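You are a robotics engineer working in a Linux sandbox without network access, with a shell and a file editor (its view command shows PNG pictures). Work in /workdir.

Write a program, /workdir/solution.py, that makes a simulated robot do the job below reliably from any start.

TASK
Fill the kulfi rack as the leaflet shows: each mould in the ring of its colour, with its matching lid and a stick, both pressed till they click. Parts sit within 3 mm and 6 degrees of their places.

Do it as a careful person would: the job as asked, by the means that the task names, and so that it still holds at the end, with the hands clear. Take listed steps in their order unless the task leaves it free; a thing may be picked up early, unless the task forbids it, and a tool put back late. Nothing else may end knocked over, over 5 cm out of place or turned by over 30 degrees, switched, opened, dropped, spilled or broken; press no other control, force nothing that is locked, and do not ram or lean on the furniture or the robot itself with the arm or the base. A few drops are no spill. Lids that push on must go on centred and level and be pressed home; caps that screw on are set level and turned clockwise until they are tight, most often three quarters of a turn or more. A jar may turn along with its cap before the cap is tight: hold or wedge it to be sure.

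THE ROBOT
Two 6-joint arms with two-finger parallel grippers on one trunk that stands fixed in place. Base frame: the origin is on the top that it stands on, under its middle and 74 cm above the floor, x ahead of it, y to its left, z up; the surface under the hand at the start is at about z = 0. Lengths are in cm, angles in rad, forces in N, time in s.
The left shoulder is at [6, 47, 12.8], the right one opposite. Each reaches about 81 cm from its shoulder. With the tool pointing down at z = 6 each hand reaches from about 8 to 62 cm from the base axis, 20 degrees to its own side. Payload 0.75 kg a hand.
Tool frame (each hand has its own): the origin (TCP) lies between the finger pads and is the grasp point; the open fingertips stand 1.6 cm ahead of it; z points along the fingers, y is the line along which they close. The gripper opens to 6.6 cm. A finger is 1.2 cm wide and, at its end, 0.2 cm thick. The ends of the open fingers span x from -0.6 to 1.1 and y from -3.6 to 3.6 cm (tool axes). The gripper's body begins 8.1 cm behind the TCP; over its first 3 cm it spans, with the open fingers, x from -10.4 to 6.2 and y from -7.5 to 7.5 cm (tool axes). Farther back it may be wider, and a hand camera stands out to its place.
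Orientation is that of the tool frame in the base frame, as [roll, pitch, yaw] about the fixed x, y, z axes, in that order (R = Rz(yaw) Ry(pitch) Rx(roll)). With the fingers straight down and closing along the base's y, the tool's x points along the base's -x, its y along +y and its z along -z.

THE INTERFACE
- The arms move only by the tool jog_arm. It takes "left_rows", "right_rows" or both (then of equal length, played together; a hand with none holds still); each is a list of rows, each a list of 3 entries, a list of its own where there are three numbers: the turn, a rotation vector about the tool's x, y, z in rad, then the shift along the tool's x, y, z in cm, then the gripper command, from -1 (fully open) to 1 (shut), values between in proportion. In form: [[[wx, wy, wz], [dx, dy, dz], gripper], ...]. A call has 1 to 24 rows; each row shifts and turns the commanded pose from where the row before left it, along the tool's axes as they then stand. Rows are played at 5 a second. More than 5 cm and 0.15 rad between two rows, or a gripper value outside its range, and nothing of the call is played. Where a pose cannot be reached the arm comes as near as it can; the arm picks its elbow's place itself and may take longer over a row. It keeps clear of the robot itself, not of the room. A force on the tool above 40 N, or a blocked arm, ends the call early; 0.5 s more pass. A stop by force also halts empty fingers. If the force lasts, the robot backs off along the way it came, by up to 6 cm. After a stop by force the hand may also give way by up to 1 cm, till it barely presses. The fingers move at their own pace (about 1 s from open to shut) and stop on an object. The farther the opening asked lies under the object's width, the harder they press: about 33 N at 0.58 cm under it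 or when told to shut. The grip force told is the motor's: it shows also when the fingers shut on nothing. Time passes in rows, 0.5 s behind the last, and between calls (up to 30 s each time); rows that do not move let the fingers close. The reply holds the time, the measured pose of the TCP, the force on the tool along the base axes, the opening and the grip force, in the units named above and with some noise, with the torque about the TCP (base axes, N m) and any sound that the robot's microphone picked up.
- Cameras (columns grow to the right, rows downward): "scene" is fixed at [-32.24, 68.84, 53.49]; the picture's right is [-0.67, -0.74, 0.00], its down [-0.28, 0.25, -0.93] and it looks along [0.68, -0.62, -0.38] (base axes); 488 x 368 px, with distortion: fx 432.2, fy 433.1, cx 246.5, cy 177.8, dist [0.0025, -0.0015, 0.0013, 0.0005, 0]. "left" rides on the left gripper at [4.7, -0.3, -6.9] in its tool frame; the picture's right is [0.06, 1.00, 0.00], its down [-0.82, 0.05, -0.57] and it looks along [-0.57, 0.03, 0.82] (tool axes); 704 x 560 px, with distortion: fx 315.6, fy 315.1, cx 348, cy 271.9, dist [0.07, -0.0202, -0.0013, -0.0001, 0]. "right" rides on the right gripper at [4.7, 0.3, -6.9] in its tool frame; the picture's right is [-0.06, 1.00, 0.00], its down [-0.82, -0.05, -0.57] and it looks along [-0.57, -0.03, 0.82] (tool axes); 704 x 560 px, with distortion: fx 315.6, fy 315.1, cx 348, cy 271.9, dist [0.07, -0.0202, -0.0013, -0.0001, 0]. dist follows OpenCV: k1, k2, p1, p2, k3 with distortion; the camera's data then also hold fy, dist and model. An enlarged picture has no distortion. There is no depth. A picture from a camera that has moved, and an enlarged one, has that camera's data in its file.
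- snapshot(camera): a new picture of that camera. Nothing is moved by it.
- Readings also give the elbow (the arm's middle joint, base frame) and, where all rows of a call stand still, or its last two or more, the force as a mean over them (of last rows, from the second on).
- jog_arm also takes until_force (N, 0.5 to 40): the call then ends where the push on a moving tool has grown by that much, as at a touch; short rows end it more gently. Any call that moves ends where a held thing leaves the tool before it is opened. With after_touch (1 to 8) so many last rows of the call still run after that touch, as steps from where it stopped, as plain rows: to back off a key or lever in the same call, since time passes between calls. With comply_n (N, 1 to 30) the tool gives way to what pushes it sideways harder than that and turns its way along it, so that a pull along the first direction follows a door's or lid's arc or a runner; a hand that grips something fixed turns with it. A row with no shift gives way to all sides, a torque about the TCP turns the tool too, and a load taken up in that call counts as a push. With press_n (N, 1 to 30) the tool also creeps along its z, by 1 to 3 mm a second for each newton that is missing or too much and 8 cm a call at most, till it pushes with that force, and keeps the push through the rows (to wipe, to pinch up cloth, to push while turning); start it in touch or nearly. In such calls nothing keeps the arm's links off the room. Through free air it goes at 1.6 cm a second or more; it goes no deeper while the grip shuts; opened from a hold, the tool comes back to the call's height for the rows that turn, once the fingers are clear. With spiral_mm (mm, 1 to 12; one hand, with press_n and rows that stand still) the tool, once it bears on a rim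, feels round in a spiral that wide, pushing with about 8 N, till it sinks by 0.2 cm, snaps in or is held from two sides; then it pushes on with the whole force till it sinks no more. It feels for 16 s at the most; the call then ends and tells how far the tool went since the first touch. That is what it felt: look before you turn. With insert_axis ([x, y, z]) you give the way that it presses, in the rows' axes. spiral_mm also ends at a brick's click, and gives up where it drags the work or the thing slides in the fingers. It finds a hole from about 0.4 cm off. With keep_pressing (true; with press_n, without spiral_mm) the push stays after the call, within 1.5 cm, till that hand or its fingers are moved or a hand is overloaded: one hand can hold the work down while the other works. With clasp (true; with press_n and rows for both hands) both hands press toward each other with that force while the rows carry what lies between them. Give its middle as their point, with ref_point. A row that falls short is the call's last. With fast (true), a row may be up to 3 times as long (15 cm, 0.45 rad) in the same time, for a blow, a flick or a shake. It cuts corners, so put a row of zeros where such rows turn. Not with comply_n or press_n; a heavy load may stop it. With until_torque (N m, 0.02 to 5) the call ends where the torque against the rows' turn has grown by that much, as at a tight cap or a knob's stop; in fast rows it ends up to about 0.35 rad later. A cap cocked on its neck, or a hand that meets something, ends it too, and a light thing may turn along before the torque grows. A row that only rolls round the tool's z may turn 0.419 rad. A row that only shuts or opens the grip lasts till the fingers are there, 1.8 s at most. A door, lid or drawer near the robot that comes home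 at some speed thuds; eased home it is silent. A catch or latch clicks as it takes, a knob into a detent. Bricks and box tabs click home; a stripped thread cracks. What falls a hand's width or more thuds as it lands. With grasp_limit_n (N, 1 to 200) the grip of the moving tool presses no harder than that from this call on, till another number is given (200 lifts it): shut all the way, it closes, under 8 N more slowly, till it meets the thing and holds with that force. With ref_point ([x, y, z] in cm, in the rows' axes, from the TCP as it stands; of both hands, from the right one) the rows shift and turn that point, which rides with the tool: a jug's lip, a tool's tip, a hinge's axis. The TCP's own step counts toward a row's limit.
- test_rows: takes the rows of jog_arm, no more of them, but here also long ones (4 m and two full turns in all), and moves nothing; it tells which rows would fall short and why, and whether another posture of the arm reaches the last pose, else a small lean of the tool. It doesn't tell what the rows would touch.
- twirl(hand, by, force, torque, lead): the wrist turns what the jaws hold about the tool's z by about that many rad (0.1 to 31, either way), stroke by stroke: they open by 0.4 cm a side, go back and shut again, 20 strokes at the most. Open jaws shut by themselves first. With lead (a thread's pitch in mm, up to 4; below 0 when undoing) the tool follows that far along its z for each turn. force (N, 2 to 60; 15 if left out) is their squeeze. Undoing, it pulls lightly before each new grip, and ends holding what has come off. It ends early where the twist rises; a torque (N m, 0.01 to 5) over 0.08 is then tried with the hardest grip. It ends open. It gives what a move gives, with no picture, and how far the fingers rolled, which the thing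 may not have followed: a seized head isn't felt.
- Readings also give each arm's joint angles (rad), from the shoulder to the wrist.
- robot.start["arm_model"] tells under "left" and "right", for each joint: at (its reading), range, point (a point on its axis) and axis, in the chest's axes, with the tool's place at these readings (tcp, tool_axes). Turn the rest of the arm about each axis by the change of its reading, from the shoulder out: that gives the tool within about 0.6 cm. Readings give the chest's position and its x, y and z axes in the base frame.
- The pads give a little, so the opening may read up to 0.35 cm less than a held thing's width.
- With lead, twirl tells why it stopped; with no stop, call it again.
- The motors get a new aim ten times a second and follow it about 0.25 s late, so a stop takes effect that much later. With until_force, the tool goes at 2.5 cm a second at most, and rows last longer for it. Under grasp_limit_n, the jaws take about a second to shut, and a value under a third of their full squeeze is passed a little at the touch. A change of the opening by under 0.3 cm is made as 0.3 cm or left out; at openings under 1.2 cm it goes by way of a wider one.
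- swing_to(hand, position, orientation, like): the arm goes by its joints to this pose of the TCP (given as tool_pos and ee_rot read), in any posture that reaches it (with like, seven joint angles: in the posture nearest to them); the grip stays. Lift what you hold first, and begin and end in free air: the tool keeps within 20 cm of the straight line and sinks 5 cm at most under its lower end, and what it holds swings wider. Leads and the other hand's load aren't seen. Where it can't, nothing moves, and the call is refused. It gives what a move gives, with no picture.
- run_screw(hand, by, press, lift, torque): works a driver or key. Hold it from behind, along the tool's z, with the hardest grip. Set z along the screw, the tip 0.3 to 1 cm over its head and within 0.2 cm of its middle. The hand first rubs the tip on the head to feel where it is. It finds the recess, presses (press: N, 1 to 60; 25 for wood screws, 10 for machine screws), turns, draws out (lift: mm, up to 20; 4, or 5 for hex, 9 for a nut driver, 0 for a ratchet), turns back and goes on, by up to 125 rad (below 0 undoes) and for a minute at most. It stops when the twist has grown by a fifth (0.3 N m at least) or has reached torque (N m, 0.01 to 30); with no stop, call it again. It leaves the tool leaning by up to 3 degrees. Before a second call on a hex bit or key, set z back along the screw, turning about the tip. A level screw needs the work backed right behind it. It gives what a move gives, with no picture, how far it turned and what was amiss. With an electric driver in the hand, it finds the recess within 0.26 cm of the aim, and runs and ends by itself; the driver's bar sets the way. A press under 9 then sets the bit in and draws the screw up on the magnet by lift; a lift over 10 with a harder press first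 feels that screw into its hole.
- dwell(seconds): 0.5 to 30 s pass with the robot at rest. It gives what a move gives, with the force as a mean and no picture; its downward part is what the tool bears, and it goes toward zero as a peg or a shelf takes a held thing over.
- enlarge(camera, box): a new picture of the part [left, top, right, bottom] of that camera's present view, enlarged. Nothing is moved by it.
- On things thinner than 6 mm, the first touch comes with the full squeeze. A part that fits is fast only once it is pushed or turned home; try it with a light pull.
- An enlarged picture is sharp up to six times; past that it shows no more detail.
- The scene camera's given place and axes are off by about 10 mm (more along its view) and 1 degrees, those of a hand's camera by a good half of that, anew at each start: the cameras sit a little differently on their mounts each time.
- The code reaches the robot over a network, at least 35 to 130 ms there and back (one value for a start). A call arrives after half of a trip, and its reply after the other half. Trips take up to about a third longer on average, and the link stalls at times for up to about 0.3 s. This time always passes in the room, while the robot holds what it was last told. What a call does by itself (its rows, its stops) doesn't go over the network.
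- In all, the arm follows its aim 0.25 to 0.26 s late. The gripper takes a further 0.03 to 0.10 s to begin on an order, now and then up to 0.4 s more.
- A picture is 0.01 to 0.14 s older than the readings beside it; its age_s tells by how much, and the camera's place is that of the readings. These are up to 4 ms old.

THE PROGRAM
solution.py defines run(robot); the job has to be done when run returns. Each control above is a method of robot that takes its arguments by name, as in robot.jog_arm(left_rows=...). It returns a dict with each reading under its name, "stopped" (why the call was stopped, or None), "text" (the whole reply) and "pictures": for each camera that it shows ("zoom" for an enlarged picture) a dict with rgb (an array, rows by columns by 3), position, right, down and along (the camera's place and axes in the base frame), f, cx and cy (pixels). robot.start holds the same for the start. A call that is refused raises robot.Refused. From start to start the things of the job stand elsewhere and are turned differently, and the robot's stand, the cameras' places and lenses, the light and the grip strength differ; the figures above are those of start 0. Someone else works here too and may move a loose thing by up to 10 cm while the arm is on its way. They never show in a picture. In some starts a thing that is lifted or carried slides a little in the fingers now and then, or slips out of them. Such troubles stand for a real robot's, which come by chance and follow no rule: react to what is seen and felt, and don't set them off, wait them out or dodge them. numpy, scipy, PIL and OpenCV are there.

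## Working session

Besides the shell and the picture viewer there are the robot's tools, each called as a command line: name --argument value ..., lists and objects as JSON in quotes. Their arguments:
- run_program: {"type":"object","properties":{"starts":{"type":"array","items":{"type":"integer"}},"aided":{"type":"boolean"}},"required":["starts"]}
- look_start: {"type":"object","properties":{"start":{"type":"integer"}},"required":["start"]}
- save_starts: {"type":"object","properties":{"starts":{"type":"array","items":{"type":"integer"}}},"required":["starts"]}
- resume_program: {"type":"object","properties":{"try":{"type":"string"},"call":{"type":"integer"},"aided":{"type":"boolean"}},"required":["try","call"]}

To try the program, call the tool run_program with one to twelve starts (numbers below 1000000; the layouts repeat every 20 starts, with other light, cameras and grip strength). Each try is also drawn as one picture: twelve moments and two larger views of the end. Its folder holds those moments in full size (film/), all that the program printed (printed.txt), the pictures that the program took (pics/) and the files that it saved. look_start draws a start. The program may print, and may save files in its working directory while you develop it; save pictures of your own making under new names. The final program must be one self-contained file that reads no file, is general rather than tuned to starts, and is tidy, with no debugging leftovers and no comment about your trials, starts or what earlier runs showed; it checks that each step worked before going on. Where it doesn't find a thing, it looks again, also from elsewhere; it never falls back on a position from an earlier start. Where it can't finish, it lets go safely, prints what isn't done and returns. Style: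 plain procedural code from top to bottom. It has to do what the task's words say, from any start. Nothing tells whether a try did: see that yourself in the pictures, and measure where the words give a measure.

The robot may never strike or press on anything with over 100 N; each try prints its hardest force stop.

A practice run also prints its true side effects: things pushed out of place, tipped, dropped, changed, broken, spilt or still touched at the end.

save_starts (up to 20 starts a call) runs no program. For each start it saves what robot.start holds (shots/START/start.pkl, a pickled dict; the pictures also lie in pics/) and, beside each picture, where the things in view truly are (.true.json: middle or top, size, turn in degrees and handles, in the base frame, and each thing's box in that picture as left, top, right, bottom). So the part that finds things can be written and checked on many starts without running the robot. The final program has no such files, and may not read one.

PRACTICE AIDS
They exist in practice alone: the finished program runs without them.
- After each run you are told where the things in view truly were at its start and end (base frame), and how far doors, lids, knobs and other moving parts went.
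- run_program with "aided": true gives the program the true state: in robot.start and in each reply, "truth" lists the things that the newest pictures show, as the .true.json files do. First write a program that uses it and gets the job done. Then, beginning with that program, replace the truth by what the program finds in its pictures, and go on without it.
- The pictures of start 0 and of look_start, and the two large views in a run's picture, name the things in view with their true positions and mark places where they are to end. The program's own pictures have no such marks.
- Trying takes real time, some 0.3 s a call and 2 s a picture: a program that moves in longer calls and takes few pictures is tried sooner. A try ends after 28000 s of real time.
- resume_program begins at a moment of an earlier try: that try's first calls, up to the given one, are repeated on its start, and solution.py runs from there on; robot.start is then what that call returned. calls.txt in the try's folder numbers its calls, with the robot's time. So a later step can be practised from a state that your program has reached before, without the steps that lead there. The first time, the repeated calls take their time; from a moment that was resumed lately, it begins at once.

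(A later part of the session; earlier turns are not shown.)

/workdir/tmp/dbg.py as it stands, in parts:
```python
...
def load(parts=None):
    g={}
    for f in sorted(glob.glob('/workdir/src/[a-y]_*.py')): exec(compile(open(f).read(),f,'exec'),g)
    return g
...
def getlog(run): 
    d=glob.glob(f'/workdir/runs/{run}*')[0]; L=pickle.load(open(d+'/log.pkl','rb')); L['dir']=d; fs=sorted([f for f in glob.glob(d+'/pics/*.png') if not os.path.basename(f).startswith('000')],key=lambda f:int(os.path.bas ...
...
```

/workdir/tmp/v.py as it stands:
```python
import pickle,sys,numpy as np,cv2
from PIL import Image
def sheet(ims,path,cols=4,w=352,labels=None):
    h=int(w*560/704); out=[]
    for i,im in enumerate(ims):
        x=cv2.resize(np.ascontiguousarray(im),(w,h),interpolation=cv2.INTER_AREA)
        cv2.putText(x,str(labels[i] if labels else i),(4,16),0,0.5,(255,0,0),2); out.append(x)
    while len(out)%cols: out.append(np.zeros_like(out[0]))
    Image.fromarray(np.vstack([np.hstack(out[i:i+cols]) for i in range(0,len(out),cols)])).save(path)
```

run_program --starts '[211,212,213,214,215,216]' --aided true

```text
start 211: the program ran to its end; ended at 470 s after 411 calls; force stops 0; side effects: none; picture: runs/024_start211/film.png
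truly, at the start (base frame, cm): kulfi rack middle [29.4, 9.5, 2.8], turned 140.0 degrees; pink kulfi mould middle [24.5, 31.0, 5.3], turned -90.0 degrees; yellow kulfi mould middle [37.5, 41.5, 5.3], turned -90.0 degrees; green kulfi mould middle [41.5, 31.0, 5.3], turned -90.0 degrees; orange kulfi mould middle [33.0, 31.0, 5.3], turned -90.0 degrees; blue kulfi mould middle [28.5, 41.5, 5.3], turned -90.0 degrees; pink mould lid middle [39.3, -16.4, 1.2], turned -86.0 degrees; kulfi stick middle [25.6, -24.2, 4.9], turned -86.0 degrees; yellow mould lid middle [25.6, -10.9, 1.2], turned -86.0 degrees; kulfi stick middle [30.4, -23.9, 4.9], turned -86.0 degrees; green mould lid middle [30.3, -17.0, 1.2], turned -86.0 degrees; kulfi stick middle [35.2, -23.6, 4.9], turned -86.0 degrees; orange mould lid middle [43.1, -9.8, 1.2], turned -86.0 degrees; kulfi stick middle [40.0, -23.3, 4.9], turned -86.0 degrees; blue mould lid middle [34.4, -10.3, 1.2], turned -86.0 degrees; kulfi stick middle [44.8, -23.0, 4.9], turned -86.0 degrees
truly, at the end (base frame, cm): kulfi rack middle [29.4, 9.5, 2.8], turned 140.0 degrees; pink kulfi mould middle [33.1, 2.2, 5.8], turned -106.0 degrees; yellow kulfi mould middle [27.2, 7.0, 5.8], turned -139.0 degrees; green kulfi mould middle [21.4, 11.9, 5.8], turned -132.0 degrees; orange kulfi mould middle [34.5, 9.7, 5.8], turned -113.0 degrees; blue kulfi mould middle [28.5, 14.5, 5.8], turned -131.0 degrees; pink mould lid middle [39.3, -16.5, 1.2], turned -86.0 degrees; kulfi stick middle [25.6, -24.2, 4.9], turned -86.0 degrees; yellow mould lid middle [25.6, -10.9, 1.2], turned -86.0 degrees; kulfi stick middle [30.4, -23.9, 4.9], turned -86.0 degrees; green mould lid middle [30.3, -17.0, 1.2], turned -86.0 degrees; kulfi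 stick middle [35.2, -23.6, 4.9], turned -86.0 degrees; orange mould lid middle [43.2, -9.8, 1.2], turned -86.0 degrees; kulfi stick middle [40.0, -23.3, 4.9], turned -86.0 degrees; blue mould lid middle [27.5, 10.3, 8.2], turned 12.0 degrees; kulfi stick middle [44.8, -23.0, 4.9], turned -86.0 degrees
82 FAULT moved mould yellow -7.5
86 RESULT put in mould yellow False
136 FAULT rack 5.0 5.1 0.02
138 RESULT set in mould green seat False held True False
244 FAULT cocked blue 4.9
261 RESULT put in lid blue False
Stopped: no lid for the blue ring was found.
Not done: pink ring: no lid; yellow ring: no lid; green ring: no lid; orange ring: no lid; blue ring: no lid; pink ring: no stick; yellow ring: no stick; green ring: no stick; orange ring: no stick; blue ring: no stick
cpu 80 calls 411

start 212: the program ran to its end; ended at 504 s after 442 calls; force stops 0; side effects: none; picture: runs/024_start212/film.png
truly, at the start (base frame, cm): kulfi rack middle [37.4, 10.8, 2.8], turned -42.0 degrees; pink kulfi mould middle [24.5, 31.0, 5.3], turned -90.0 degrees; yellow kulfi mould middle [37.5, 41.5, 5.3], turned -90.0 degrees; green kulfi mould middle [41.5, 31.0, 5.3], turned -90.0 degrees; orange kulfi mould middle [33.0, 31.0, 5.3], turned -90.0 degrees; blue kulfi mould middle [28.5, 41.5, 5.3], turned -90.0 degrees; pink mould lid middle [38.4, -16.2, 1.2], turned -90.0 degrees; kulfi stick middle [24.3, -23.1, 4.9], turned -90.0 degrees; yellow mould lid middle [25.1, -9.8, 1.2], turned -90.0 degrees; kulfi stick middle [29.1, -23.1, 4.9], turned -90.0 degrees; green mould lid middle [29.4, -16.2, 1.2], turned -90.0 degrees; kulfi stick middle [33.9, -23.1, 4.9], turned -90.0 degrees; orange mould lid middle [42.7, -9.9, 1.2], turned -90.0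 degrees; kulfi stick middle [38.7, -23.1, 4.9], turned -90.0 degrees; blue mould lid middle [33.9, -9.8, 1.2], turned -90.0 degrees; kulfi stick middle [43.5, -23.2, 4.9], turned -90.0 degrees
truly, at the end (base frame, cm): kulfi rack middle [37.4, 10.8, 2.8], turned -42.0 degrees; pink kulfi mould middle [33.9, 18.2, 5.8], turned -98.0 degrees; yellow kulfi mould middle [39.6, 13.2, 5.8], turned -126.0 degrees; green kulfi mould middle [45.3, 8.1, 5.8], turned -112.0 degrees; orange kulfi mould middle [32.4, 10.9, 5.8], turned -115.0 degrees; blue kulfi mould middle [38.0, 5.9, 5.8], turned -131.0 degrees; pink mould lid middle [32.5, 14.6, 7.9], turned 38.0 degrees; kulfi stick middle [24.3, -23.1, 4.9], turned -90.0 degrees; yellow mould lid middle [25.1, -9.8, 1.2], turned -90.0 degrees; kulfi stick middle [29.1, -23.1, 4.9], turned -90.0 degrees; green mould lid middle [29.4, -16.2, 1.2], turned -90.0 degrees; kulfi stick middle [33.9, -23.1, 4.9], turned -90.0 degrees; orange mould lid middle [42.7, -9.9, 1.2], turned -90.0 degrees; kulfi stick middle [38.7, -23.1, 4.9], turned -90.0 degrees; blue mould lid middle [33.9, -9.8, 1.2], turned -90.0 degrees; teal t-shirt middle [36.1, -45.2, 3.2], its own corners (two of the hem, then the upper outer ends) [[36.5, -53.1, 0.1], [35.7, -45.9, 0.1], [45.9, -40.3, 0.1], [28.4, -50.7, 0.1]], the middle of its top edge [38.3, -36.8, 0.5], 20% lying open
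67 FAULT moved mould yellow 5.1
71 RESULT put in mould yellow False
120 FAULT rack 6.8 5.4 -0.06
122 RESULT set in mould pink seat False held True False
238 FAULT moved lid pink -4.0
241 RESULT put in lid pink False
277 FAULT cocked pink 4.4
294 RESULT put in lid pink False
Stopped: no lid for the pink ring was found.
Not done: pink ring: no lid; yellow ring: no lid; green ring: no lid; orange ring: no lid; blue ring: no lid; pink ring: no stick; yellow ring: no stick; green ring: no stick; orange ring: no stick; blue ring: no stick
cpu 79 calls 442

start 213: the program ran to its end; ended at 1646 s after 1508 calls; force stops 0; side effects: none; picture: runs/024_start213/film.png
truly, at the start (base frame, cm): kulfi rack middle [28.5, 9.1, 2.8], turned -30.0 degrees; pink kulfi mould middle [23.5, 32.1, 5.3], turned -99.0 degrees; yellow kulfi mould middle [38.0, 40.4, 5.3], turned -99.0 degrees; green kulfi mould middle [40.3, 29.4, 5.3], turned -99.0 degrees; orange kulfi mould middle [31.9, 30.7, 5.3], turned -99.0 degrees; blue kulfi mould middle [29.1, 41.8, 5.3], turned -99.0 degrees; pink mould lid middle [38.3, -15.5, 1.2], turned -87.0 degrees; kulfi stick middle [24.6, -23.2, 4.9], turned -87.0 degrees; yellow mould lid middle [24.6, -9.9, 1.2], turned -87.0 degrees; kulfi stick middle [29.4, -22.9, 4.9], turned -87.0 degrees; green mould lid middle [29.3, -16.0, 1.2], turned -87.0 degrees; kulfi stick middle [34.2, -22.7, 4.9], turned -87.0 degrees; orange mould lid middle [42.2, -8.9, 1.2], turned -87.0 degrees; kulfi stick middle [39.0, -22.4, 4.9], turned -87.0 degrees; blue mould lid middle [33.4, -9.4, 1.2], turned -87.0 degrees; kulfi stick middle [43.8, -22.1, 4.9], turned -87.0 degrees
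truly, at the end (base frame, cm): kulfi rack middle [28.5, 9.2, 2.8], turned -30.0 degrees; pink kulfi mould middle [23.5, 15.9, 5.8], turned -117.0 degrees; yellow kulfi mould middle [30.0, 12.0, 5.8], turned -139.0 degrees; orange kulfi mould middle [23.5, 8.3, 5.8], turned -120.0 degrees; blue kulfi mould middle [30.0, 4.4, 5.8], turned -143.0 degrees; pink mould lid middle [23.5, 15.9, 10.6], turned 34.0 degrees; kulfi stick middle [24.6, -23.2, 4.9], turned -87.0 degrees; yellow mould lid middle [30.0, 12.0, 10.6], turned -80.0 degrees; kulfi stick middle [29.4, -22.9, 4.9], turned -87.0 degrees; green mould lid middle [36.7, 8.1, 10.6], turned 61.0 degrees; kulfi stick middle [34.2, -22.7, 4.9], turned -87.0 degrees; kulfi stick middle [39.0, -22.4, 4.9], turned -87.0 degrees; blue mould lid middle [33.4, -9.4, 1.2], turned -87.0 degrees; kulfi stick middle [43.8, -22.1, 4.9], turned -87.0 degrees; teal t-shirt middle [36.1, -45.2, 3.2], its own corners (two of the hem, then the upper outer ends) [[36.5, -53.1, 0.1], [35.7, -45.9, 0.1], [45.9, -40.3, 0.1], [28.4, -50.7, 0.1]], the middle of its top edge [38.3, -36.8, 0.5], 20% lying open; steel mould tray middle [32.8, 36.1, 0.7], turned -99.0 degrees
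ue held True False
711 RESULT set in lid orange seat True held True False
726 RESULT set in lid orange seat True held True False
740 RESULT set in lid orange seat True held True False
758 RESULT set in lid orange seat True held True False
773 RESULT put in lid orange False
822 RESULT set in lid orange seat True held True False
834 RESULT set in lid orange seat True held True False
848 RESULT set in lid orange seat True held True False
862 RESULT set in lid orange seat True held True False
875 RESULT set in lid orange seat True held True False
889 RESULT put in lid orange False
935 RESULT set in lid orange seat True held True False
951 RESULT set in lid orange seat True held True False
963 RESULT set in lid orange seat True held True False
980 RESULT set in lid orange seat True held True False
994 RESULT set in lid orange seat True held True False
1007 RESULT put in lid orange False
1053 RESULT set in lid orange seat True held True False
1067 RESULT set in lid orange seat True held True False
1080 RESULT set in lid orange seat True held True False
1093 RESULT set in lid orange seat True held True False
1106 RESULT set in lid orange seat True held True False
1119 RESULT put in lid orange False
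1170 RESULT set in lid orange seat True held True False
1183 RESULT set in lid orange seat True held True False
1196 RESULT set in lid orange seat True held True False
1209 RESULT set in lid orange seat True held True False
1224 RESULT set in lid orange seat True held True False
1237 RESULT put in lid orange False
1282 RESULT set in lid orange seat True held True False
1295 RESULT set in lid orange seat True held True False
1306 RESULT set in lid orange seat True held True False
1321 RESULT set in lid orange seat True held True False
1337 RESULT set in lid orange seat True held True False
1352 RESULT put in lid orange False
1411 RESULT set in lid orange seat True held True False
1426 RESULT set in lid orange seat True held True False
1443 RESULT set in lid orange seat True held True False
1458 RESULT set in lid orange seat True held True False
1476 RESULT set in lid orange seat True held True False
1491 RESULT put in lid orange False
Stopped: the lid for the orange ring could not be set in.
Not done: orange ring: no lid; blue ring: no lid; pink ring: no stick; yellow ring: no stick; green ring: no stick; orange ring: no stick; blue ring: no stick; pink ring: no click from the lid; yellow ring: no click from the lid; green ring: no click from the lid
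cpu 177 calls 1508

start 214: the program ran to its end; ended at 527 s after 454 calls; force stops 0; side effects: none; picture: runs/024_start214/film.png
truly, at the start (base frame, cm): kulfi rack middle [33.8, 8.0, 2.8], turned 58.0 degrees; pink kulfi mould middle [24.5, 31.0, 5.3], turned -90.0 degrees; yellow kulfi mould middle [37.5, 41.5, 5.3], turned -90.0 degrees; green kulfi mould middle [41.5, 31.0, 5.3], turned -90.0 degrees; orange kulfi mould middle [33.0, 31.0, 5.3], turned -90.0 degrees; blue kulfi mould middle [28.5, 41.5, 5.3], turned -90.0 degrees; pink mould lid middle [37.3, -19.0, 1.2], turned -92.0 degrees; kulfi stick middle [23.0, -25.4, 4.9], turned -92.0 degrees; yellow mould lid middle [24.2, -12.2, 1.2], turned -92.0 degrees; kulfi stick middle [27.8, -25.6, 4.9], turned -92.0 degrees; green mould lid middle [28.3, -18.7, 1.2], turned -92.0 degrees; kulfi stick middle [32.6, -25.7, 4.9], turned -92.0 degrees; orange mould lid middle [41.7, -12.7, 1.2], turned -92.0 degrees; kulfi stick middle [37.4, -25.9, 4.9], turned -92.0 degrees; blue mould lid middle [32.9, -12.4, 1.2], turned -92.0 degrees; kulfi stick middle [42.1, -26.0, 4.9], turned -92.0 degrees
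truly, at the end (base frame, cm): kulfi rack middle [33.8, 8.0, 2.8], turned 58.0 degrees; pink kulfi mould middle [26.8, 3.4, 5.8], turned -114.0 degrees; yellow kulfi mould middle [31.0, 9.8, 5.8], turned -136.0 degrees; green kulfi mould middle [35.0, 16.2, 5.8], turned -112.0 degrees; orange kulfi mould middle [34.5, 3.1, 5.8], turned -117.0 degrees; blue kulfi mould middle [38.5, 9.4, 5.8], turned -125.0 degrees; pink mould lid middle [37.3, -19.0, 1.2], turned -92.0 degrees; kulfi stick middle [23.0, -25.4, 4.9], turned -92.0 degrees; yellow mould lid middle [24.2, -12.2, 1.2], turned -92.0 degrees; kulfi stick middle [27.8, -25.6, 4.9], turned -92.0 degrees; green mould lid middle [36.5, 12.6, 8.0], turned 70.0 degrees; kulfi stick middle [32.6, -25.7, 4.9], turned -92.0 degrees; orange mould lid middle [41.7, -12.7, 1.2], turned -92.0 degrees; kulfi stick middle [37.4, -25.9, 4.9], turned -92.0 degrees; blue mould lid middle [32.9, -12.4, 1.2], turned -92.0 degrees; kulfi stick middle [42.1, -26.0, 4.9], turned -92.0 degrees
76 FAULT moved mould yellow -8.2
80 RESULT put in mould yellow False
128 FAULT rack 3.9 3.0 -0.28
130 RESULT set in mould green seat False held True False
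244 FAULT moved lid green -7.4
247 RESULT put in lid green False
292 FAULT cocked green 4.9
309 RESULT put in lid green False
Stopped: no lid for the green ring was found.
Not done: pink ring: no lid; yellow ring: no lid; green ring: no lid; orange ring: no lid; blue ring: no lid; pink ring: no stick; yellow ring: no stick; green ring: no stick; orange ring: no stick; blue ring: no stick
cpu 88 calls 454

start 215: the program ran to its end; ended at 463 s after 405 calls; force stops 0; side effects: none; picture: runs/024_start215/film.png
truly, at the start (base frame, cm): kulfi rack middle [33.2, 8.1, 2.8], turned 150.0 degrees; pink kulfi mould middle [25.5, 30.9, 5.3], turned -96.0 degrees; yellow kulfi mould middle [39.5, 40.0, 5.3], turned -96.0 degrees; green kulfi mould middle [42.5, 29.2, 5.3], turned -96.0 degrees; orange kulfi mould middle [34.0, 30.0, 5.3], turned -96.0 degrees; blue kulfi mould middle [30.5, 40.9, 5.3], turned -96.0 degrees; pink mould lid middle [37.5, -18.1, 1.2], turned -90.0 degrees; kulfi stick middle [23.4, -25.0, 4.9], turned -90.0 degrees; yellow mould lid middle [24.2, -11.7, 1.2], turned -90.0 degrees; kulfi stick middle [28.2, -25.0, 4.9], turned -90.0 degrees; green mould lid middle [28.5, -18.1, 1.2], turned -90.0 degrees; kulfi stick middle [33.0, -25.0, 4.9], turned -90.0 degrees; orange mould lid middle [41.8, -11.7, 1.2], turned -90.0 degrees; kulfi stick middle [37.8, -25.0, 4.9], turned -90.0 degrees; blue mould lid middle [33.0, -11.7, 1.2], turned -90.0 degrees; kulfi stick middle [42.6, -25.0, 4.9], turned -90.0 degrees
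truly, at the end (base frame, cm): kulfi rack middle [33.2, 8.1, 2.8], turned 150.0 degrees; pink kulfi mould middle [38.1, 1.3, 5.8], turned -112.0 degrees; yellow kulfi mould middle [31.6, 5.2, 5.8], turned -142.0 degrees; green kulfi mould middle [25.0, 9.0, 5.8], turned -135.0 degrees; orange kulfi mould middle [38.1, 9.0, 5.8], turned -115.0 degrees; blue kulfi mould middle [31.5, 12.8, 5.8], turned -133.0 degrees; pink mould lid middle [37.5, -18.1, 1.2], turned -90.0 degrees; kulfi stick middle [23.4, -25.0, 4.9], turned -90.0 degrees; yellow mould lid middle [24.2, -11.7, 1.2], turned -90.0 degrees; kulfi stick middle [28.2, -25.0, 4.9], turned -90.0 degrees; green mould lid middle [28.5, -18.1, 1.2], turned -90.0 degrees; kulfi stick middle [33.0, -25.0, 4.9], turned -90.0 degrees; orange mould lid middle [41.8, -11.7, 1.2], turned -90.0 degrees; kulfi stick middle [37.8, -25.0, 4.9], turned -90.0 degrees; blue mould lid middle [29.7, 8.9, 7.9], turned 58.0 degrees; kulfi stick middle [42.6, -25.0, 4.9], turned -90.0 degrees
74 FAULT moved mould yellow 8.1
78 RESULT put in mould yellow False
127 FAULT rack 3.9 2.5 -0.12
243 FAULT cocked blue 4.2
260 RESULT put in lid blue False
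Stopped: no lid for the blue ring was found.
Not done: pink ring: no lid; yellow ring: no lid; green ring: no lid; orange ring: no lid; blue ring: no lid; pink ring: no stick; yellow ring: no stick; green ring: no stick; orange ring: no stick; blue ring: no stick
cpu 72 calls 405

start 216: the program ran to its end; ended at 963 s after 795 calls; force stops 0; side effects: none; picture: runs/024_start216/film.png
truly, at the start (base frame, cm): kulfi rack middle [30.5, 9.8, 2.8], turned 115.0 degrees; pink kulfi mould middle [24.5, 31.0, 5.3], turned -90.0 degrees; yellow kulfi mould middle [37.5, 41.5, 5.3], turned -90.0 degrees; green kulfi mould middle [41.5, 31.0, 5.3], turned -90.0 degrees; orange kulfi mould middle [33.0, 31.0, 5.3], turned -90.0 degrees; blue kulfi mould middle [28.5, 41.5, 5.3], turned -90.0 degrees; pink mould lid middle [37.0, -17.7, 1.2], turned -90.0 degrees; kulfi stick middle [22.9, -24.6, 4.9], turned -90.0 degrees; yellow mould lid middle [23.6, -11.3, 1.2], turned -90.0 degrees; kulfi stick middle [27.7, -24.6, 4.9], turned -90.0 degrees; green mould lid middle [28.0, -17.7, 1.2], turned -90.0 degrees; kulfi stick middle [32.5, -24.6, 4.9], turned -90.0 degrees; orange mould lid middle [41.2, -11.2, 1.2], turned -90.0 degrees; kulfi stick middle [37.3, -24.6, 4.9], turned -90.0 degrees; blue mould lid middle [32.4, -11.3, 1.2], turned -90.0 degrees; kulfi stick middle [42.1, -24.5, 4.9], turned -90.0 degrees
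truly, at the end (base frame, cm): kulfi rack middle [30.5, 9.8, 2.8], turned 115.0 degrees; pink kulfi mould middle [30.7, 1.4, 5.8], turned -109.0 degrees; yellow kulfi mould middle [27.5, 8.3, 5.8], turned -140.0 degrees; green kulfi mould middle [24.4, 15.4, 5.8], turned -130.0 degrees; orange kulfi mould middle [35.1, 7.8, 5.8], turned -112.0 degrees; blue kulfi mould middle [31.0, 18.3, 7.5], turned -141.0 degrees; pink mould lid middle [37.0, -17.7, 1.2], turned -90.0 degrees; kulfi stick middle [22.9, -24.6, 4.9], turned -90.0 degrees; yellow mould lid middle [23.6, -11.3, 1.2], turned -90.0 degrees; kulfi stick middle [27.7, -24.6, 4.9], turned -90.0 degrees; green mould lid middle [28.0, -17.7, 1.2], turned -90.0 degrees; kulfi stick middle [32.5, -24.6, 4.9], turned -90.0 degrees; orange mould lid middle [41.2, -11.2, 1.2], turned -90.0 degrees; blue mould lid middle [29.8, 13.1, 6.4], turned -121.0 degrees; teal t-shirt middle [36.1, -45.2, 3.2], its own corners (two of the hem, then the upper outer ends) [[36.5, -53.1, 0.1], [35.7, -45.9, 0.1], [45.9, -40.3, 0.1], [28.4, -50.7, 0.1]], the middle of its top edge [38.3, -36.8, 0.5], 20% lying open; steel mould tray middle [33.0, 36.5, 0.7], turned -90.0 degrees
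79 FAULT moved mould yellow 7.5
83 RESULT put in mould yellow False
133 FAULT rack 3.5 4.5 0.15
261 FAULT cocked blue 3.5
269 RESULT cocked lid blue False
271 FAULT moved lid blue -8.2
274 RESULT put in lid blue False
STOP 366 stopped in row 4 (left hand): the held thing left the tool; the commanded pose is now the measured one ['step_to:249', 'lift:1046', 'take:1085', 'take:1467']
368 RESULT put in lid blue False
455 RESULT close in lid blue False
487 RESULT set in lid blue seat True held False False
499 RESULT put in lid blue False
576 RESULT put in lid blue False
651 RESULT put in lid blue False
Stopped: no lid for the blue ring was found.
Not done: pink ring: no lid; yellow ring: no lid; green ring: no lid; orange ring: no lid; blue ring: no lid; pink ring: no stick; yellow ring: no stick; green ring: no stick; orange ring: no stick; blue ring: no stick
cpu 189 calls 795
```

```bash
cd /workdir; head -24 runs/024_start213/printed.txt | cut -c1-150; python3 - <<'E'
import sys; sys.path.insert(0,'/workdir/tmp')
from dbg import *
L=getlog('024_start213'); print([x[0] for x in L['notes'] if x[1].startswith('RESULT set in')][:6])
E
```

```text
66 FAULT moved mould yellow -7.7
70 RESULT put in mould yellow False
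120 FAULT rack 3.9 4.1 -0.28
129 RESULT set in mould pink seat False held True False
244 FAULT cocked pink 2.2
252 RESULT cocked lid pink False
254 FAULT moved lid pink 3.9
257 RESULT put in lid pink False
388 FAULT rack 4.3 3.4 0.29
390 RESULT set in lid yellow seat False held True False
472 FAULT cocked orange 3.5
480 RESULT cocked lid orange False
STOP 509 stopped in row 1 (left hand): the held thing left the tool; the commanded pose is now the measured one ['step_to:249', 'lower:1127', 'lower:1
509 RESULT set in lid orange seat True held False False
521 RESULT put in lid orange False
570 RESULT set in lid orange seat True held True False
585 RESULT set in lid orange seat True held True False
599 RESULT set in lid orange seat True held True False
618 RESULT set in lid orange seat True held True False
634 RESULT set in lid orange seat True held True False
647 RESULT put in lid orange False
697 RESULT set in lid orange seat True held True False
711 RESULT set in lid orange seat True held True False
726 RESULT set in lid orange seat True held True False
[129, 390, 509, 570, 585, 599]
```

```bash
cd /workdir; python3 tmp/n.py 024_start213 476 572 orange | cut -c1-230 | grep -v "travel\|dwell\|survey" | head -84
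```

```text
476 r 1 [22.63  8.29 12.75] [ 3. 14.  1.] 5.13   ['step_to', 'lower'] lower lid orange 0.1 [-0.02 -0.05  0.08]
477 r 1 [22.7   8.34 12.75] [ 3. 12.  4.] 5.13   ['step_to', 'lower'] lower lid orange -0.2 [0.05 0.02 0.38]
478 r 2 [22.69  8.27 12.42] [ 3. 12.  1.] 6.23   ['set_fingers', 'let_go']
479 r 4 [22.36  7.14 16.78] [ 1.  1. -3.] 6.23   ['step_to', 'withdraw']
480 snap ['put_in', 'fill_rack'] seated[23.32  8.49 10.68][ 0. -0.]:0.14 cappin[22.74  8.39  9.99][-1. -2.]:0.44 cappin[22.56  8.13 10.33][-2. -1.]:0.50 lid_co[22.71  8.23 10.16][-13. -11.]:0.57
      T [('orm', [23.5, 8.2, 5.8], 0), ('orl', [22.7, 7.8, 10.9], 19)]
484 l 1 [22.73  7.86 20.55] [-4.  8. -2.] 6.61   ['step_to', 'close_in']
485 snap ['close_in', 'take'] lid_co[22.67  8.53  9.97][-0.  1.]:0.55 lid_co[22.67  8.52  9.89][-0.  3.]:0.60 lid_co[22.82  8.62 10.07][-17.  -9.]:0.87
      T [('orm', [23.5, 8.2, 5.8], 0), ('orl', [22.7, 7.8, 10.9], 19)]
486 l 5 [22.99  7.98 16.31] [ 0. -1.  3.] 6.61   ['step_to', 'settle']
487 l 1 [22.8   8.29 15.81] [ 1. -2.  2.] 6.61   ['step_to', 'settle']
488 snap ['close_in', 'take'] lid_co[22.81  8.54  9.87][-3.  0.]:0.31 lid_co[23.    9.01 10.68][-3. -4.]:0.43 lid_co[22.85  8.58 10.13][-16.  -9.]:0.91
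      T [('orm', [23.5, 8.2, 5.8], 0), ('orl', [22.7, 7.8, 10.9], 19)]
489 l 3 [22.79  8.3  13.69] [1. 0. 3.] 6.61   ['step_to', 'settle']
490 l 2 [22.82  8.15 13.81] [ 0. -1. -2.] 6.61   ['step_to', 'settle']
491 snap ['close_in', 'take'] lid_co[22.8   8.48  9.83][-2.  0.]:0.32 lid_co[22.87  8.56 10.15][-15.  -9.]:0.90
      T [('orm', [23.5, 8.2, 5.8], 0), ('orl', [22.7, 7.8, 10.9], 19)]
492 l 1 [22.81  8.17 13.82] [ 0. -2. -4.] 6.61   ['step_to', 'settle']
493 snap ['close_in', 'take'] lid_co[22.78  8.46  9.91][-2. -1.]:0.28 lid_co[23.07  8.99 10.65][-8. -5.]:0.49 lid_co[22.87  8.56 10.17][-16.  -9.]:0.93
      T [('orm', [23.5, 8.2, 5.8], 0), ('orl', [22.7, 7.8, 10.9], 19)]
494 l 3 [22.7   8.32 12.33] [ 1. -1.  3.] 6.61   ['step_to', 'settle']
495 l 1 [22.87  8.19 12.04] [-4.  7. -1.] 6.61   ['step_to', 'settle']
496 snap ['close_in', 'take'] lid_co[22.78  8.49 10.17][-1.  1.]:0.28 lid_co[22.75  8.48 10.28][-1.  4.]:0.34 lid_co[22.91  8.58 10.17][-17.  -9.]:0.90
      T [('orm', [23.5, 8.2, 5.8], 0), ('orl', [22.7, 7.8, 10.9], 19)]
497 l 1 [22.82  8.2  12.06] [-2.  6. -1.] 6.61   ['step_to', 'settle']
498 l 2 [22.9   8.23 12.07] [-2.  4. -0.] 5.02   ['set_fingers', 'take']
499 l 4 [23.    8.26 16.07] [-1. -1. -3.] 4.99   ['step_to', 'lift']
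501 snap ['look_past_load', 'line_up'] lid_co[23.11  8.62 14.43][ 1. -7.]:0.35 rack_c[28.38  9.86  5.72][-0. -1.]:0.62 seated[23.52  8.91 10.64][ 0. -1.]:0.61
      T [('orm', [23.6, 8.2, 5.8], 0), ('orl', [23.1, 8.1, 15.8], 27)]
502 l 4 [22.31 11.67 15.85] [ 4. -7.  2.] 4.99   ['step_to', 'settle'] station lid orange 0 [ 0.04 -0.03  0.13]
503 snap ['look_past_load', 'line_up'] lid_co[22.29 11.62 13.69][ 0. -1.]:0.40 rack_c[28.3   9.9   5.61][ 0. -1.]:0.62 seated[23.35  8.95 10.55][ 0. -1.]:0.00
      T [('orm', [23.6, 8.2, 5.8], 0), ('orl', [22.2, 11.3, 15.2], 25)]
504 l 4 [23.35  9.12 14.68] [-3.  7. -2.] 4.99   ['step_to', 'settle']
505 l 1 [23.37  8.97 14.75] [-2.  6. -1.] 4.99   ['step_to', 'settle'] station lid orange 1 [-0.01 -0.08  0.06]
506 snap ['look_past_load', 'line_up'] lid_co[23.4   8.72 12.67][-6. 11.]:0.39 rack_c[28.45  9.89  5.6 ][ 0. -1.]:0.66 seated[23.6   8.93 10.52][ 0. -0.]:0.61
      T [('orm', [23.6, 8.2, 5.8], 0), ('orl', [23.2, 8.5, 14.1], 25)]
507 l 2 [23.8   8.62 13.7 ] [-4.  7. -2.] 4.99   ['step_to', 'settle'] station lid orange 2 [-0.01 -0.12  0.13]
508 l 2 [23.87  8.67 13.11] [0. 1. 3.] 4.99   ['step_to', 'lower'] lower lid orange 1.3 [ 0.06 -0.07  0.04]
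509 l 1 [23.91  8.64 12.95] [-1.  0.  2.] 0.78 stopped in row 1 (le  ['step_to', 'lower'] lower lid orange 0.9 [ 0.1  -0.1   0.28] RESULT set in lid orange seat True held False False
510 l 4 [23.84  8.63 16.7 ] [ 0. -1. -4.] 0.78   ['step_to', 'lift']
511 l 2 [23.93  8.68 16.76] [ 0. -2. -3.] 6.21   ['set_fingers', 'let_go']
512 l 4 [24.26  8.71 21.58] [ 0.  1. -4.] 6.21   ['step_to', 'withdraw']
513 snap ['put_in', 'fill_rack'] seated[23.36  8.81 10.76][ 0. -0.]:0.92 cappin[23.39  9.06  9.19][-1. -2.]:0.28 cappin[23.19  9.42 10.13][-0. -0.]:0.32 lid_co[23.55  8.36  7.46][ -1. -17.]:0.52
      T [('orm', [23.5, 8.2, 5.8], 0)]
515 snap ['inspect', 'put_in'] rack_c[28.29  9.79  5.68][ 0. -1.]:0.68 seated[23.36  8.79 10.67][ 0. -1.]:0.91 cappin[23.7   8.99  9.61][-0. -1.]:0.28 cappin[22.96  9.54 10.12][ 1. -0.]:0.38 lid_co[23.61  8.1   7.93][  5. -15.]:0.
      T [('orm', [23.5, 8.2, 5.8], 0)]
518 snap ['inspect', 'put_in'] rack_c[28.32  9.81  5.7 ][ 0. -1.]:0.76 seated[23.37  8.84 10.73][ 0. -1.]:0.90 cappin[23.51  8.65  9.92][ 0. -0.]:0.13 cappin[23.75  8.12  7.1 ][-2.  4.]:0.66 lid_co[23.63  8.25  7.53][  8. -10.]:0.
      T [('orm', [23.5, 8.2, 5.8], 0)]
521 snap ['inspect', 'put_in'] rack_c[28.19  9.84  5.74][ 1. -1.]:0.65 seated[23.31  8.83 10.73][ 1. -1.]:0.93 cappin[23.81  7.78  7.43][ 1. -2.]:0.58 cappin[23.9   7.63  7.2 ][ 2. -3.]:0.62 lid_co[23.64  8.02  7.99][  4. -14.]:0.
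      T [('orm', [23.5, 8.2, 5.8], 0)]
      T [('orm', [23.5, 8.2, 5.8], 0)]
      T [('orm', [23.5, 8.2, 5.8], 0)]
      T [('orm', [23.5, 8.2, 5.8], 0)]
      T [('orm', [23.5, 8.2, 5.8], 0)]
      T [('orm', [23.5, 8.2, 5.8], 0)]
540 r 4 [  8.11 -16.91  11.61] [0. 1. 2.] 6.61   ['step_to', 'close_in']
541 snap ['close_in', 'take'] lid_co[  8.42 -14.48   0.41][0. 0.]:0.68 lid_co[  8.43 -14.44   0.37][ 0. -1.]:0.68 lid_co[  8.42 -14.45   0.38][ 0. -1.]:0.69
      T [('orm', [23.5, 8.2, 5.8], 0)]
542 r 6 [  8.38 -15.57   6.51] [-0. -0.  3.] 6.61   ['step_to', 'settle']
543 snap ['close_in', 'take'] lid_co[  8.39 -14.54   0.42][0. 0.]:0.68 lid_co[  8.38 -14.54   0.42][0. 0.]:0.68 lid_co[  8.38 -14.55   0.43][0. 1.]:0.68
      T [('orm', [23.5, 8.2, 5.8], 0)]
544 r 3 [  8.48 -14.56   4.54] [ 0. -4.  1.] 6.61   ['step_to', 'settle']
545 snap ['close_in', 'take'] lid_co[  8.4  -14.57   0.42][0. 1.]:0.70 lid_co[  8.4  -14.58   0.44][1. 1.]:0.70
      T [('orm', [23.5, 8.2, 5.8], 0)]
546 r 1 [  8.36 -14.49   4.55] [-0. -3. -0.] 6.61   ['step_to', 'settle']
547 snap ['close_in', 'take'] lid_co[  8.39 -14.55   0.43][0. 1.]:0.69 lid_co[  8.39 -14.56   0.43][0. 1.]:0.70 lid_co[  8.39 -14.55   0.42][0. 1.]:0.70
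      T [('orm', [23.5, 8.2, 5.8], 0)]
548 r 3 [  8.3  -14.46   2.55] [-0.  1.  3.] 6.61   ['step_to', 'settle']
549 r 1 [  8.33 -14.56   2.38] [-1.  1.  3.] 6.61   ['step_to', 'settle']
550 r 1 [  8.38 -14.58   2.41] [-1.  0. -4.] 6.61   ['step_to', 'settle']
551 snap ['close_in', 'take'] lid_co[  8.43 -14.6    0.38][-1.  3.]:0.52 lid_co[  8.4  -14.58   0.43][1. 1.]:0.60 lid_co[  8.4  -14.57   0.43][1. 1.]:0.61
      T [('orm', [23.5, 8.2, 5.8], 0)]
552 r 1 [  8.43 -14.65   2.59] [-1.  1. -5.] 6.61   ['step_to', 'settle']
553 r 1 [  8.47 -14.55   2.69] [-0.  2. -3.] 6.61   ['step_to', 'settle']
554 r 2 [  8.51 -14.37   2.81] [-0.  2.  0.] 4.99   ['set_fingers', 'take']
555 r 4 [  8.54 -14.26   8.43] [-0.  1. -5.] 4.99   ['step_to', 'lift']
558 snap ['look_past_load', 'line_up'] lid_co[22.37  6.06 14.39][-1.  0.]:0.41 rack_c[28.22  9.45  5.67][ 0. -0.]:0.59 seated[23.28  8.5  10.63][ 0. -0.]:0.00
      T [('orm', [23.5, 8.2, 5.8], 0), ('orl', [22.5, 5.7, 15.1], 179)]
559 r 1 [22.76  5.69 16.14] [ 4. 11.  1.] 4.99   ['step_to', 'settle'] station lid orange 0 [ 0.27  0.03 -0.12]
560 snap ['look_past_load', 'line_up'] lid_co[22.57  5.63 13.72][ 3. -1.]:0.43 rack_c[28.23  9.43  5.7 ][-0. -1.]:0.53 seated[23.28  8.46 10.64][-0. -1.]:0.00
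      T [('orm', [23.5, 8.2, 5.8], 0), ('orl', [22.7, 5.4, 14.1], 177)]
561 r 4 [23.2   8.43 15.  ] [ -3. -10.  -2.] 4.99   ['step_to', 'settle']
562 r 1 [23.35  8.6  15.08] [ -3. -10.  -3.] 4.99   ['step_to', 'settle']
563 r 1 [23.35  8.44 15.08] [-2. -6. -0.] 4.99   ['step_to', 'settle'] station lid orange 1 [-0.02 -0.05  0.07]
```

```bash
cd /workdir; cat > tmp/t45.py <<'E'
import sys; sys.path.insert(0,'/workdir/tmp')
from dbg import *
out={}; pl={}
for pre in sys.argv[1:]:
  for d in sorted(glob.glob(f'/workdir/runs/{pre}*')):
    L=pickle.load(open(d+'/log.pkl','rb')); by={}
    for f in L['fits']:
        if f['by']=='spot_held': by.setdefault(f['id'],[]).append(f)
    st={x[0]:x for x in L['notes'] if x[1]=='station'}; ks=sorted(st)
    for i,fs in by.items():
        k=next((k for k in ks if k>i),None)
        if k is None or k-i>6: continue
        f=max(fs,key=lambda f:f['support']); p0=fs[0]['start']
        d_=(f['pose'][0]-p0[0])@p0[1]; tl=np.degrees(p0[1].T@f['pose'][1][:,2])[:2]
        out.setdefault((st[k][2],st[k][4]),[]).append((f['support'],d[-3:],i,*d_,*tl))
    for x in L['notes']:
        if x[1]=='placed': pl.setdefault(x[2],[]).append(x[4])
for k,v in sorted(out.items()):
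    a=np.array([x[3:] for x in v])
    print(k,len(v),np.percentile([x[0] for x in v],[5,50]),[(round(float(x[0]),2),x[1],x[2]) for x in sorted(v)[:4]],'sd',a.std(0),'max',np.abs(a).max(0))
print({k:np.sort(v)[:5] for k,v in pl.items()})
E
python3 tmp/t45.py 023 | cut -c1-260
```

```text
('lid', 0) 60 [0.53 0.68] [(0.48, '203', 446), (0.48, '205', 269), (0.5, '206', 298), (0.53, '105', 272)] sd [0.07 0.02 0.04 0.47 0.98] max [0.23 0.04 0.16 1.8  3.32]
('lid', 1) 60 [0.57 0.7 ] [(0.49, '203', 448), (0.55, '201', 297), (0.56, '206', 300), (0.57, '200', 366)] sd [0.01 0.01 0.02 0.48 0.36] max [0.07 0.07 0.14 2.22 2.15]
('lid', 2) 60 [0.58 0.69] [(0.5, '209', 329), (0.52, '206', 303), (0.56, '203', 451), (0.58, '202', 231)] sd [0.01 0.01 0.01 0.4  0.39] max [0.03 0.07 0.08 2.71 2.26]
('mould', 0) 60 [0.68 0.83] [(0.66, '205', 91), (0.68, '200', 91), (0.68, '208', 54), (0.68, '200', 126)] sd [0.04 0.02 0.03 0.18 0.94] max [0.1  0.05 0.11 0.49 2.36]
('mould', 1) 60 [0.71 0.85] [(0.65, '200', 128), (0.68, '208', 56), (0.68, '205', 93), (0.71, '209', 54)] sd [0.01 0.01 0.01 0.05 0.14] max [0.02 0.06 0.03 0.22 0.69]
('mould', 2) 60 [0.72 0.85] [(0.7, '208', 90), (0.7, '208', 58), (0.71, '205', 96), (0.72, '204', 159)] sd [0.01 0.01 0.01 0.06 0.11] max [0.04 0.05 0.06 0.2  0.56]
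('mould', 3) 60 [0.71 0.84] [(0.65, '205', 70), (0.66, '204', 161), (0.68, '204', 68), (0.71, '105', 79)] sd [0.01 0.01 0.01 0.27 0.33] max [0.04 0.05 0.06 1.59 2.12]
('stick', 0) 72 [0.69 0.81] [(0.65, '209', 603), (0.66, '209', 458), (0.67, '208', 529), (0.69, '209', 496)] sd [0.06 0.02 0.08 2.14 0.47] max [0.2  0.06 0.25 7.34 1.38]
('stick', 1) 72 [0.7  0.85] [(0.67, '208', 532), (0.67, '105', 601), (0.68, '209', 460), (0.69, '205', 579)] sd [0.02 0.01 0.02 0.36 0.2 ] max [0.05 0.04 0.08 2.41 0.76]
('stick', 2) 72 [0.67 0.82] [(0.61, '205', 583), (0.65, '206', 629), (0.65, '204', 470), (0.67, '209', 572)] sd [0.04 0.02 0.09 1.52 0.53] max [0.24 0.1  0.56 9.74 3.19]
{'mould': array([0.73, 0.74, 0.75, 0.77, 0.78]), 'lid': array([0.57, 0.6 , 0.6 , 0.61, 0.62]), 'stick': array([0.69, 0.72, 0.73, 0.74, 0.76])}
```

```bash
cd /workdir; python3 tmp/n.py 024_start216 350 368 blue | cut -c1-230 | grep -v "travel\|dwell" | head -30; python3 tmp/n.py 024_start216 436 490 blue | cut -c1-230 | grep -v "travel\|dwell" | awk 'NR<14 || NR>44' | head -40
```

```text
350 snap ['close_in', 'take'] lid_co[30.94 14.27  9.83][-1. -1.]:0.62 lid_co[30.94 14.27  9.83][-2. -0.]:0.64 lid_co[31.02 14.35  9.96][-15.  -9.]:0.88
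      T [('blm', [31.8, 14.6, 5.8], 0), ('bll', [31.1, 14.2, 10.9], 19)]
351 l 6 [31.02 14.04 16.14] [1. 0. 2.] 6.6   ['step_to', 'settle']
352 snap ['close_in', 'take'] lid_co[31.02 14.42 10.15][-3. -0.]:0.45 lid_co[31.02 14.43 10.15][-8.  3.]:0.59 lid_co[31.04 14.32 10.02][-16.  -9.]:0.90
      T [('blm', [31.8, 14.6, 5.8], 0), ('bll', [31.1, 14.2, 10.9], 19)]
353 l 2 [31.2  13.78 14.07] [1. 0. 2.] 6.6   ['step_to', 'settle']
354 l 1 [31.16 13.84 13.97] [ 5. -5.  1.] 6.6   ['step_to', 'settle']
355 l 1 [31.27 14.01 14.04] [ 5. -8. -0.] 6.6   ['step_to', 'settle']
356 snap ['close_in', 'take'] lid_co[31.1  14.38 10.04][-3. -0.]:0.41 lid_co[31.08 14.45 10.14][-8.  2.]:0.46 lid_co[31.05 14.33 10.08][-16.  -9.]:0.89
      T [('blm', [31.8, 14.6, 5.8], 0), ('bll', [31.1, 14.2, 10.9], 19)]
357 l 1 [31.22 14.11 14.36] [ 4. -7.  0.] 6.6   ['step_to', 'settle']
358 snap ['close_in', 'take'] lid_co[31.11 14.4  10.04][-3.  0.]:0.43 lid_co[31.05 14.53 10.23][-6.  0.]:0.47 lid_co[31.06 14.33 10.06][-16.  -9.]:0.88
      T [('blm', [31.8, 14.6, 5.8], 0), ('bll', [31.1, 14.2, 10.9], 19)]
359 l 3 [31.14 14.22 12.48] [-0.  0.  2.] 6.6   ['step_to', 'settle']
360 l 1 [31.23 14.07 11.96] [-5.  6. -2.] 6.6   ['step_to', 'settle']
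361 l 1 [31.26 13.99 12.42] [ 0.  1. -2.] 6.6   ['step_to', 'settle']
362 snap ['close_in', 'take'] lid_co[31.14 14.44 10.11][-4. -1.]:0.37 lid_co[31.07 14.53 10.33][-10.  -6.]:0.48 lid_co[31.07 14.29 10.09][-16.  -9.]:0.86
      T [('blm', [31.8, 14.6, 5.8], 0), ('bll', [31.1, 14.2, 10.9], 19)]
363 l 1 [31.33 13.81 12.4 ] [ 4. -6.  0.] 6.6   ['step_to', 'settle']
364 l 1 [31.19 13.92 12.32] [ 6. -7. -0.] 6.6   ['step_to', 'settle']
365 l 2 [31.29 14.02 12.4 ] [ 6. -5.  0.] 4.92   ['set_fingers', 'take']
366 l 4 [31.18 14.09 16.96] [ 0.  0. -1.] 0.0 stopped in row 4 (le  ['step_to', 'lift']
367 l 2 [31.19 14.09 16.96] [ 2. -2.  0.] 6.24   ['set_fingers', 'let_go']
368 l 4 [31.15 14.2  21.7 ] [ 1. -1. -3.] 6.24   ['step_to', 'withdraw'] RESULT put in lid blue False
436 snap ['look_from', 'survey'] lid_co[15.85 39.24  0.31][ 0. -0.]:0.18
      T [('blm', [32.0, 14.6, 5.8], 0), ('bll', [29.3, 12.3, 8.1], 109)]
440 snap ['look_from', 'survey'] stick_[ 28.08 -24.53   4.83][-1.  0.]:0.75
      T [('blm', [32.0, 14.6, 5.8], 0), ('bll', [29.3, 12.3, 8.1], 109)]
443 l 1 [31.64 13.96 20.69] [ 0. -0.  3.] 6.6   ['step_to', 'close_in']
444 snap ['close_in', 'take'] lid_co[31.45 14.42  8.99][1. 1.]:0.26 lid_co[31.4  15.08  8.67][ 1. -3.]:0.50 lid_co[31.25 14.89  9.74][22. 26.]:0.48
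      T [('blm', [32.0, 14.6, 5.8], 0), ('bll', [29.3, 12.3, 8.1], 109)]
445 l 6 [31.36 14.46 15.09] [ 3. -3.  3.] 6.6   ['step_to', 'settle']
446 l 1 [31.69 14.77 14.89] [ 3. -4.  2.] 6.6   ['step_to', 'settle']
447 snap ['close_in', 'take'] lid_co[31.37 15.32  9.08][-0.  2.]:0.29 lid_co[32.14 13.93  7.46][-1.  1.]:0.54 lid_co[31.41 14.8   9.3 ][-16. -19.]:0.46
      T [('blm', [32.0, 14.6, 5.8], 0), ('bll', [29.3, 12.3, 8.1], 109)]
448 l 5 [32.49 13.78 12.57] [-3.  6. 18.] 6.57   ['step_to', 'settle']
449 snap ['close_in', 'take'] lid_co[32.09 14.07  7.84][-0.  0.]:0.49 lid_co[32.07 14.1   7.91][ 1. -3.]:0.52 lid_co[32.29 13.7   7.42][ 6. -8.]:0.70
      T [('blm', [31.8, 15.5, 12.3], 7), ('bll', [29.9, 13.1, 14.3], 112)]
477 l 4 [29.88 17.08 16.45] [ 6. -7. -1.] 5.02   ['step_to', 'settle'] station lid blue 0 [-0.07  0.16  0.33]
478 snap ['look_past_load', 'line_up'] lid_co[29.82 17.78 14.19][ 1. -1.]:0.25 rack_c[30.38  9.78  5.62][0. 1.]:0.64 seated[31.76 14.72 10.47][0. 1.]:0.00
      T [('blm', [29.8, 17.6, 11.8], 16), ('bll', [27.7, 15.5, 14.0], 114)]
479 l 4 [31.93 14.6  15.46] [-4.  6. -2.] 4.98   ['step_to', 'settle']
480 l 1 [31.95 14.61 15.12] [-4.  4. -2.] 4.95   ['step_to', 'settle'] station lid blue 1 [0.08 0.01 0.16]
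481 snap ['look_past_load', 'line_up'] lid_co[31.85 15.36 12.78][ 1. -3.]:0.23 rack_c[30.4   9.78  5.58][-0.  1.]:0.53 seated[31.81 14.8  10.42][-0.  1.]:0.15
      T [('blm', [31.8, 15.2, 10.4], 15), ('bll', [29.7, 13.1, 12.7], 114)]
482 l 2 [31.86 14.55 14.01] [ 1. -0.  2.] 0.0   ['step_to', 'settle'] station lid blue 2 [-0.02 -0.05  0.1 ]
483 l 1 [31.8  14.56 13.29] [-0.  0.  2.] 0.0   ['step_to', 'lower'] lower lid blue 1.3 [-0.09 -0.04 -0.12]
484 l 1 [31.99 14.53 12.88] [ 1. -2.  2.] 0.0   ['step_to', 'lower'] lower lid blue 0.9 [ 0.1  -0.07 -0.13]
485 l 1 [31.96 14.57 12.6 ] [ 0. -1.  2.] 0.0   ['step_to', 'lower'] lower lid blue 0.5 [ 0.07 -0.03 -0.01]
486 l 1 [31.96 14.56 12.04] [-0.  0.  1.] 0.0   ['step_to', 'lower'] lower lid blue 0.1 [ 0.07 -0.03 -0.17]
487 l 1 [31.93 14.51 11.81] [ 1. -1.  3.] 0.0   ['step_to', 'lower'] lower lid blue -0.2 [ 0.03 -0.08 -0.1 ] RESULT set in lid blue seat True held False False
488 l 5 [31.71 14.71 16.6 ] [ 2. -1. -4.] 0.0   ['step_to', 'lift']
489 l 2 [31.81 14.77 16.76] [ 0. -1. -4.] 6.2   ['set_fingers', 'let_go']
490 l 4 [31.76 15.06 21.45] [ 0. -0. -4.] 6.2   ['step_to', 'withdraw']
```

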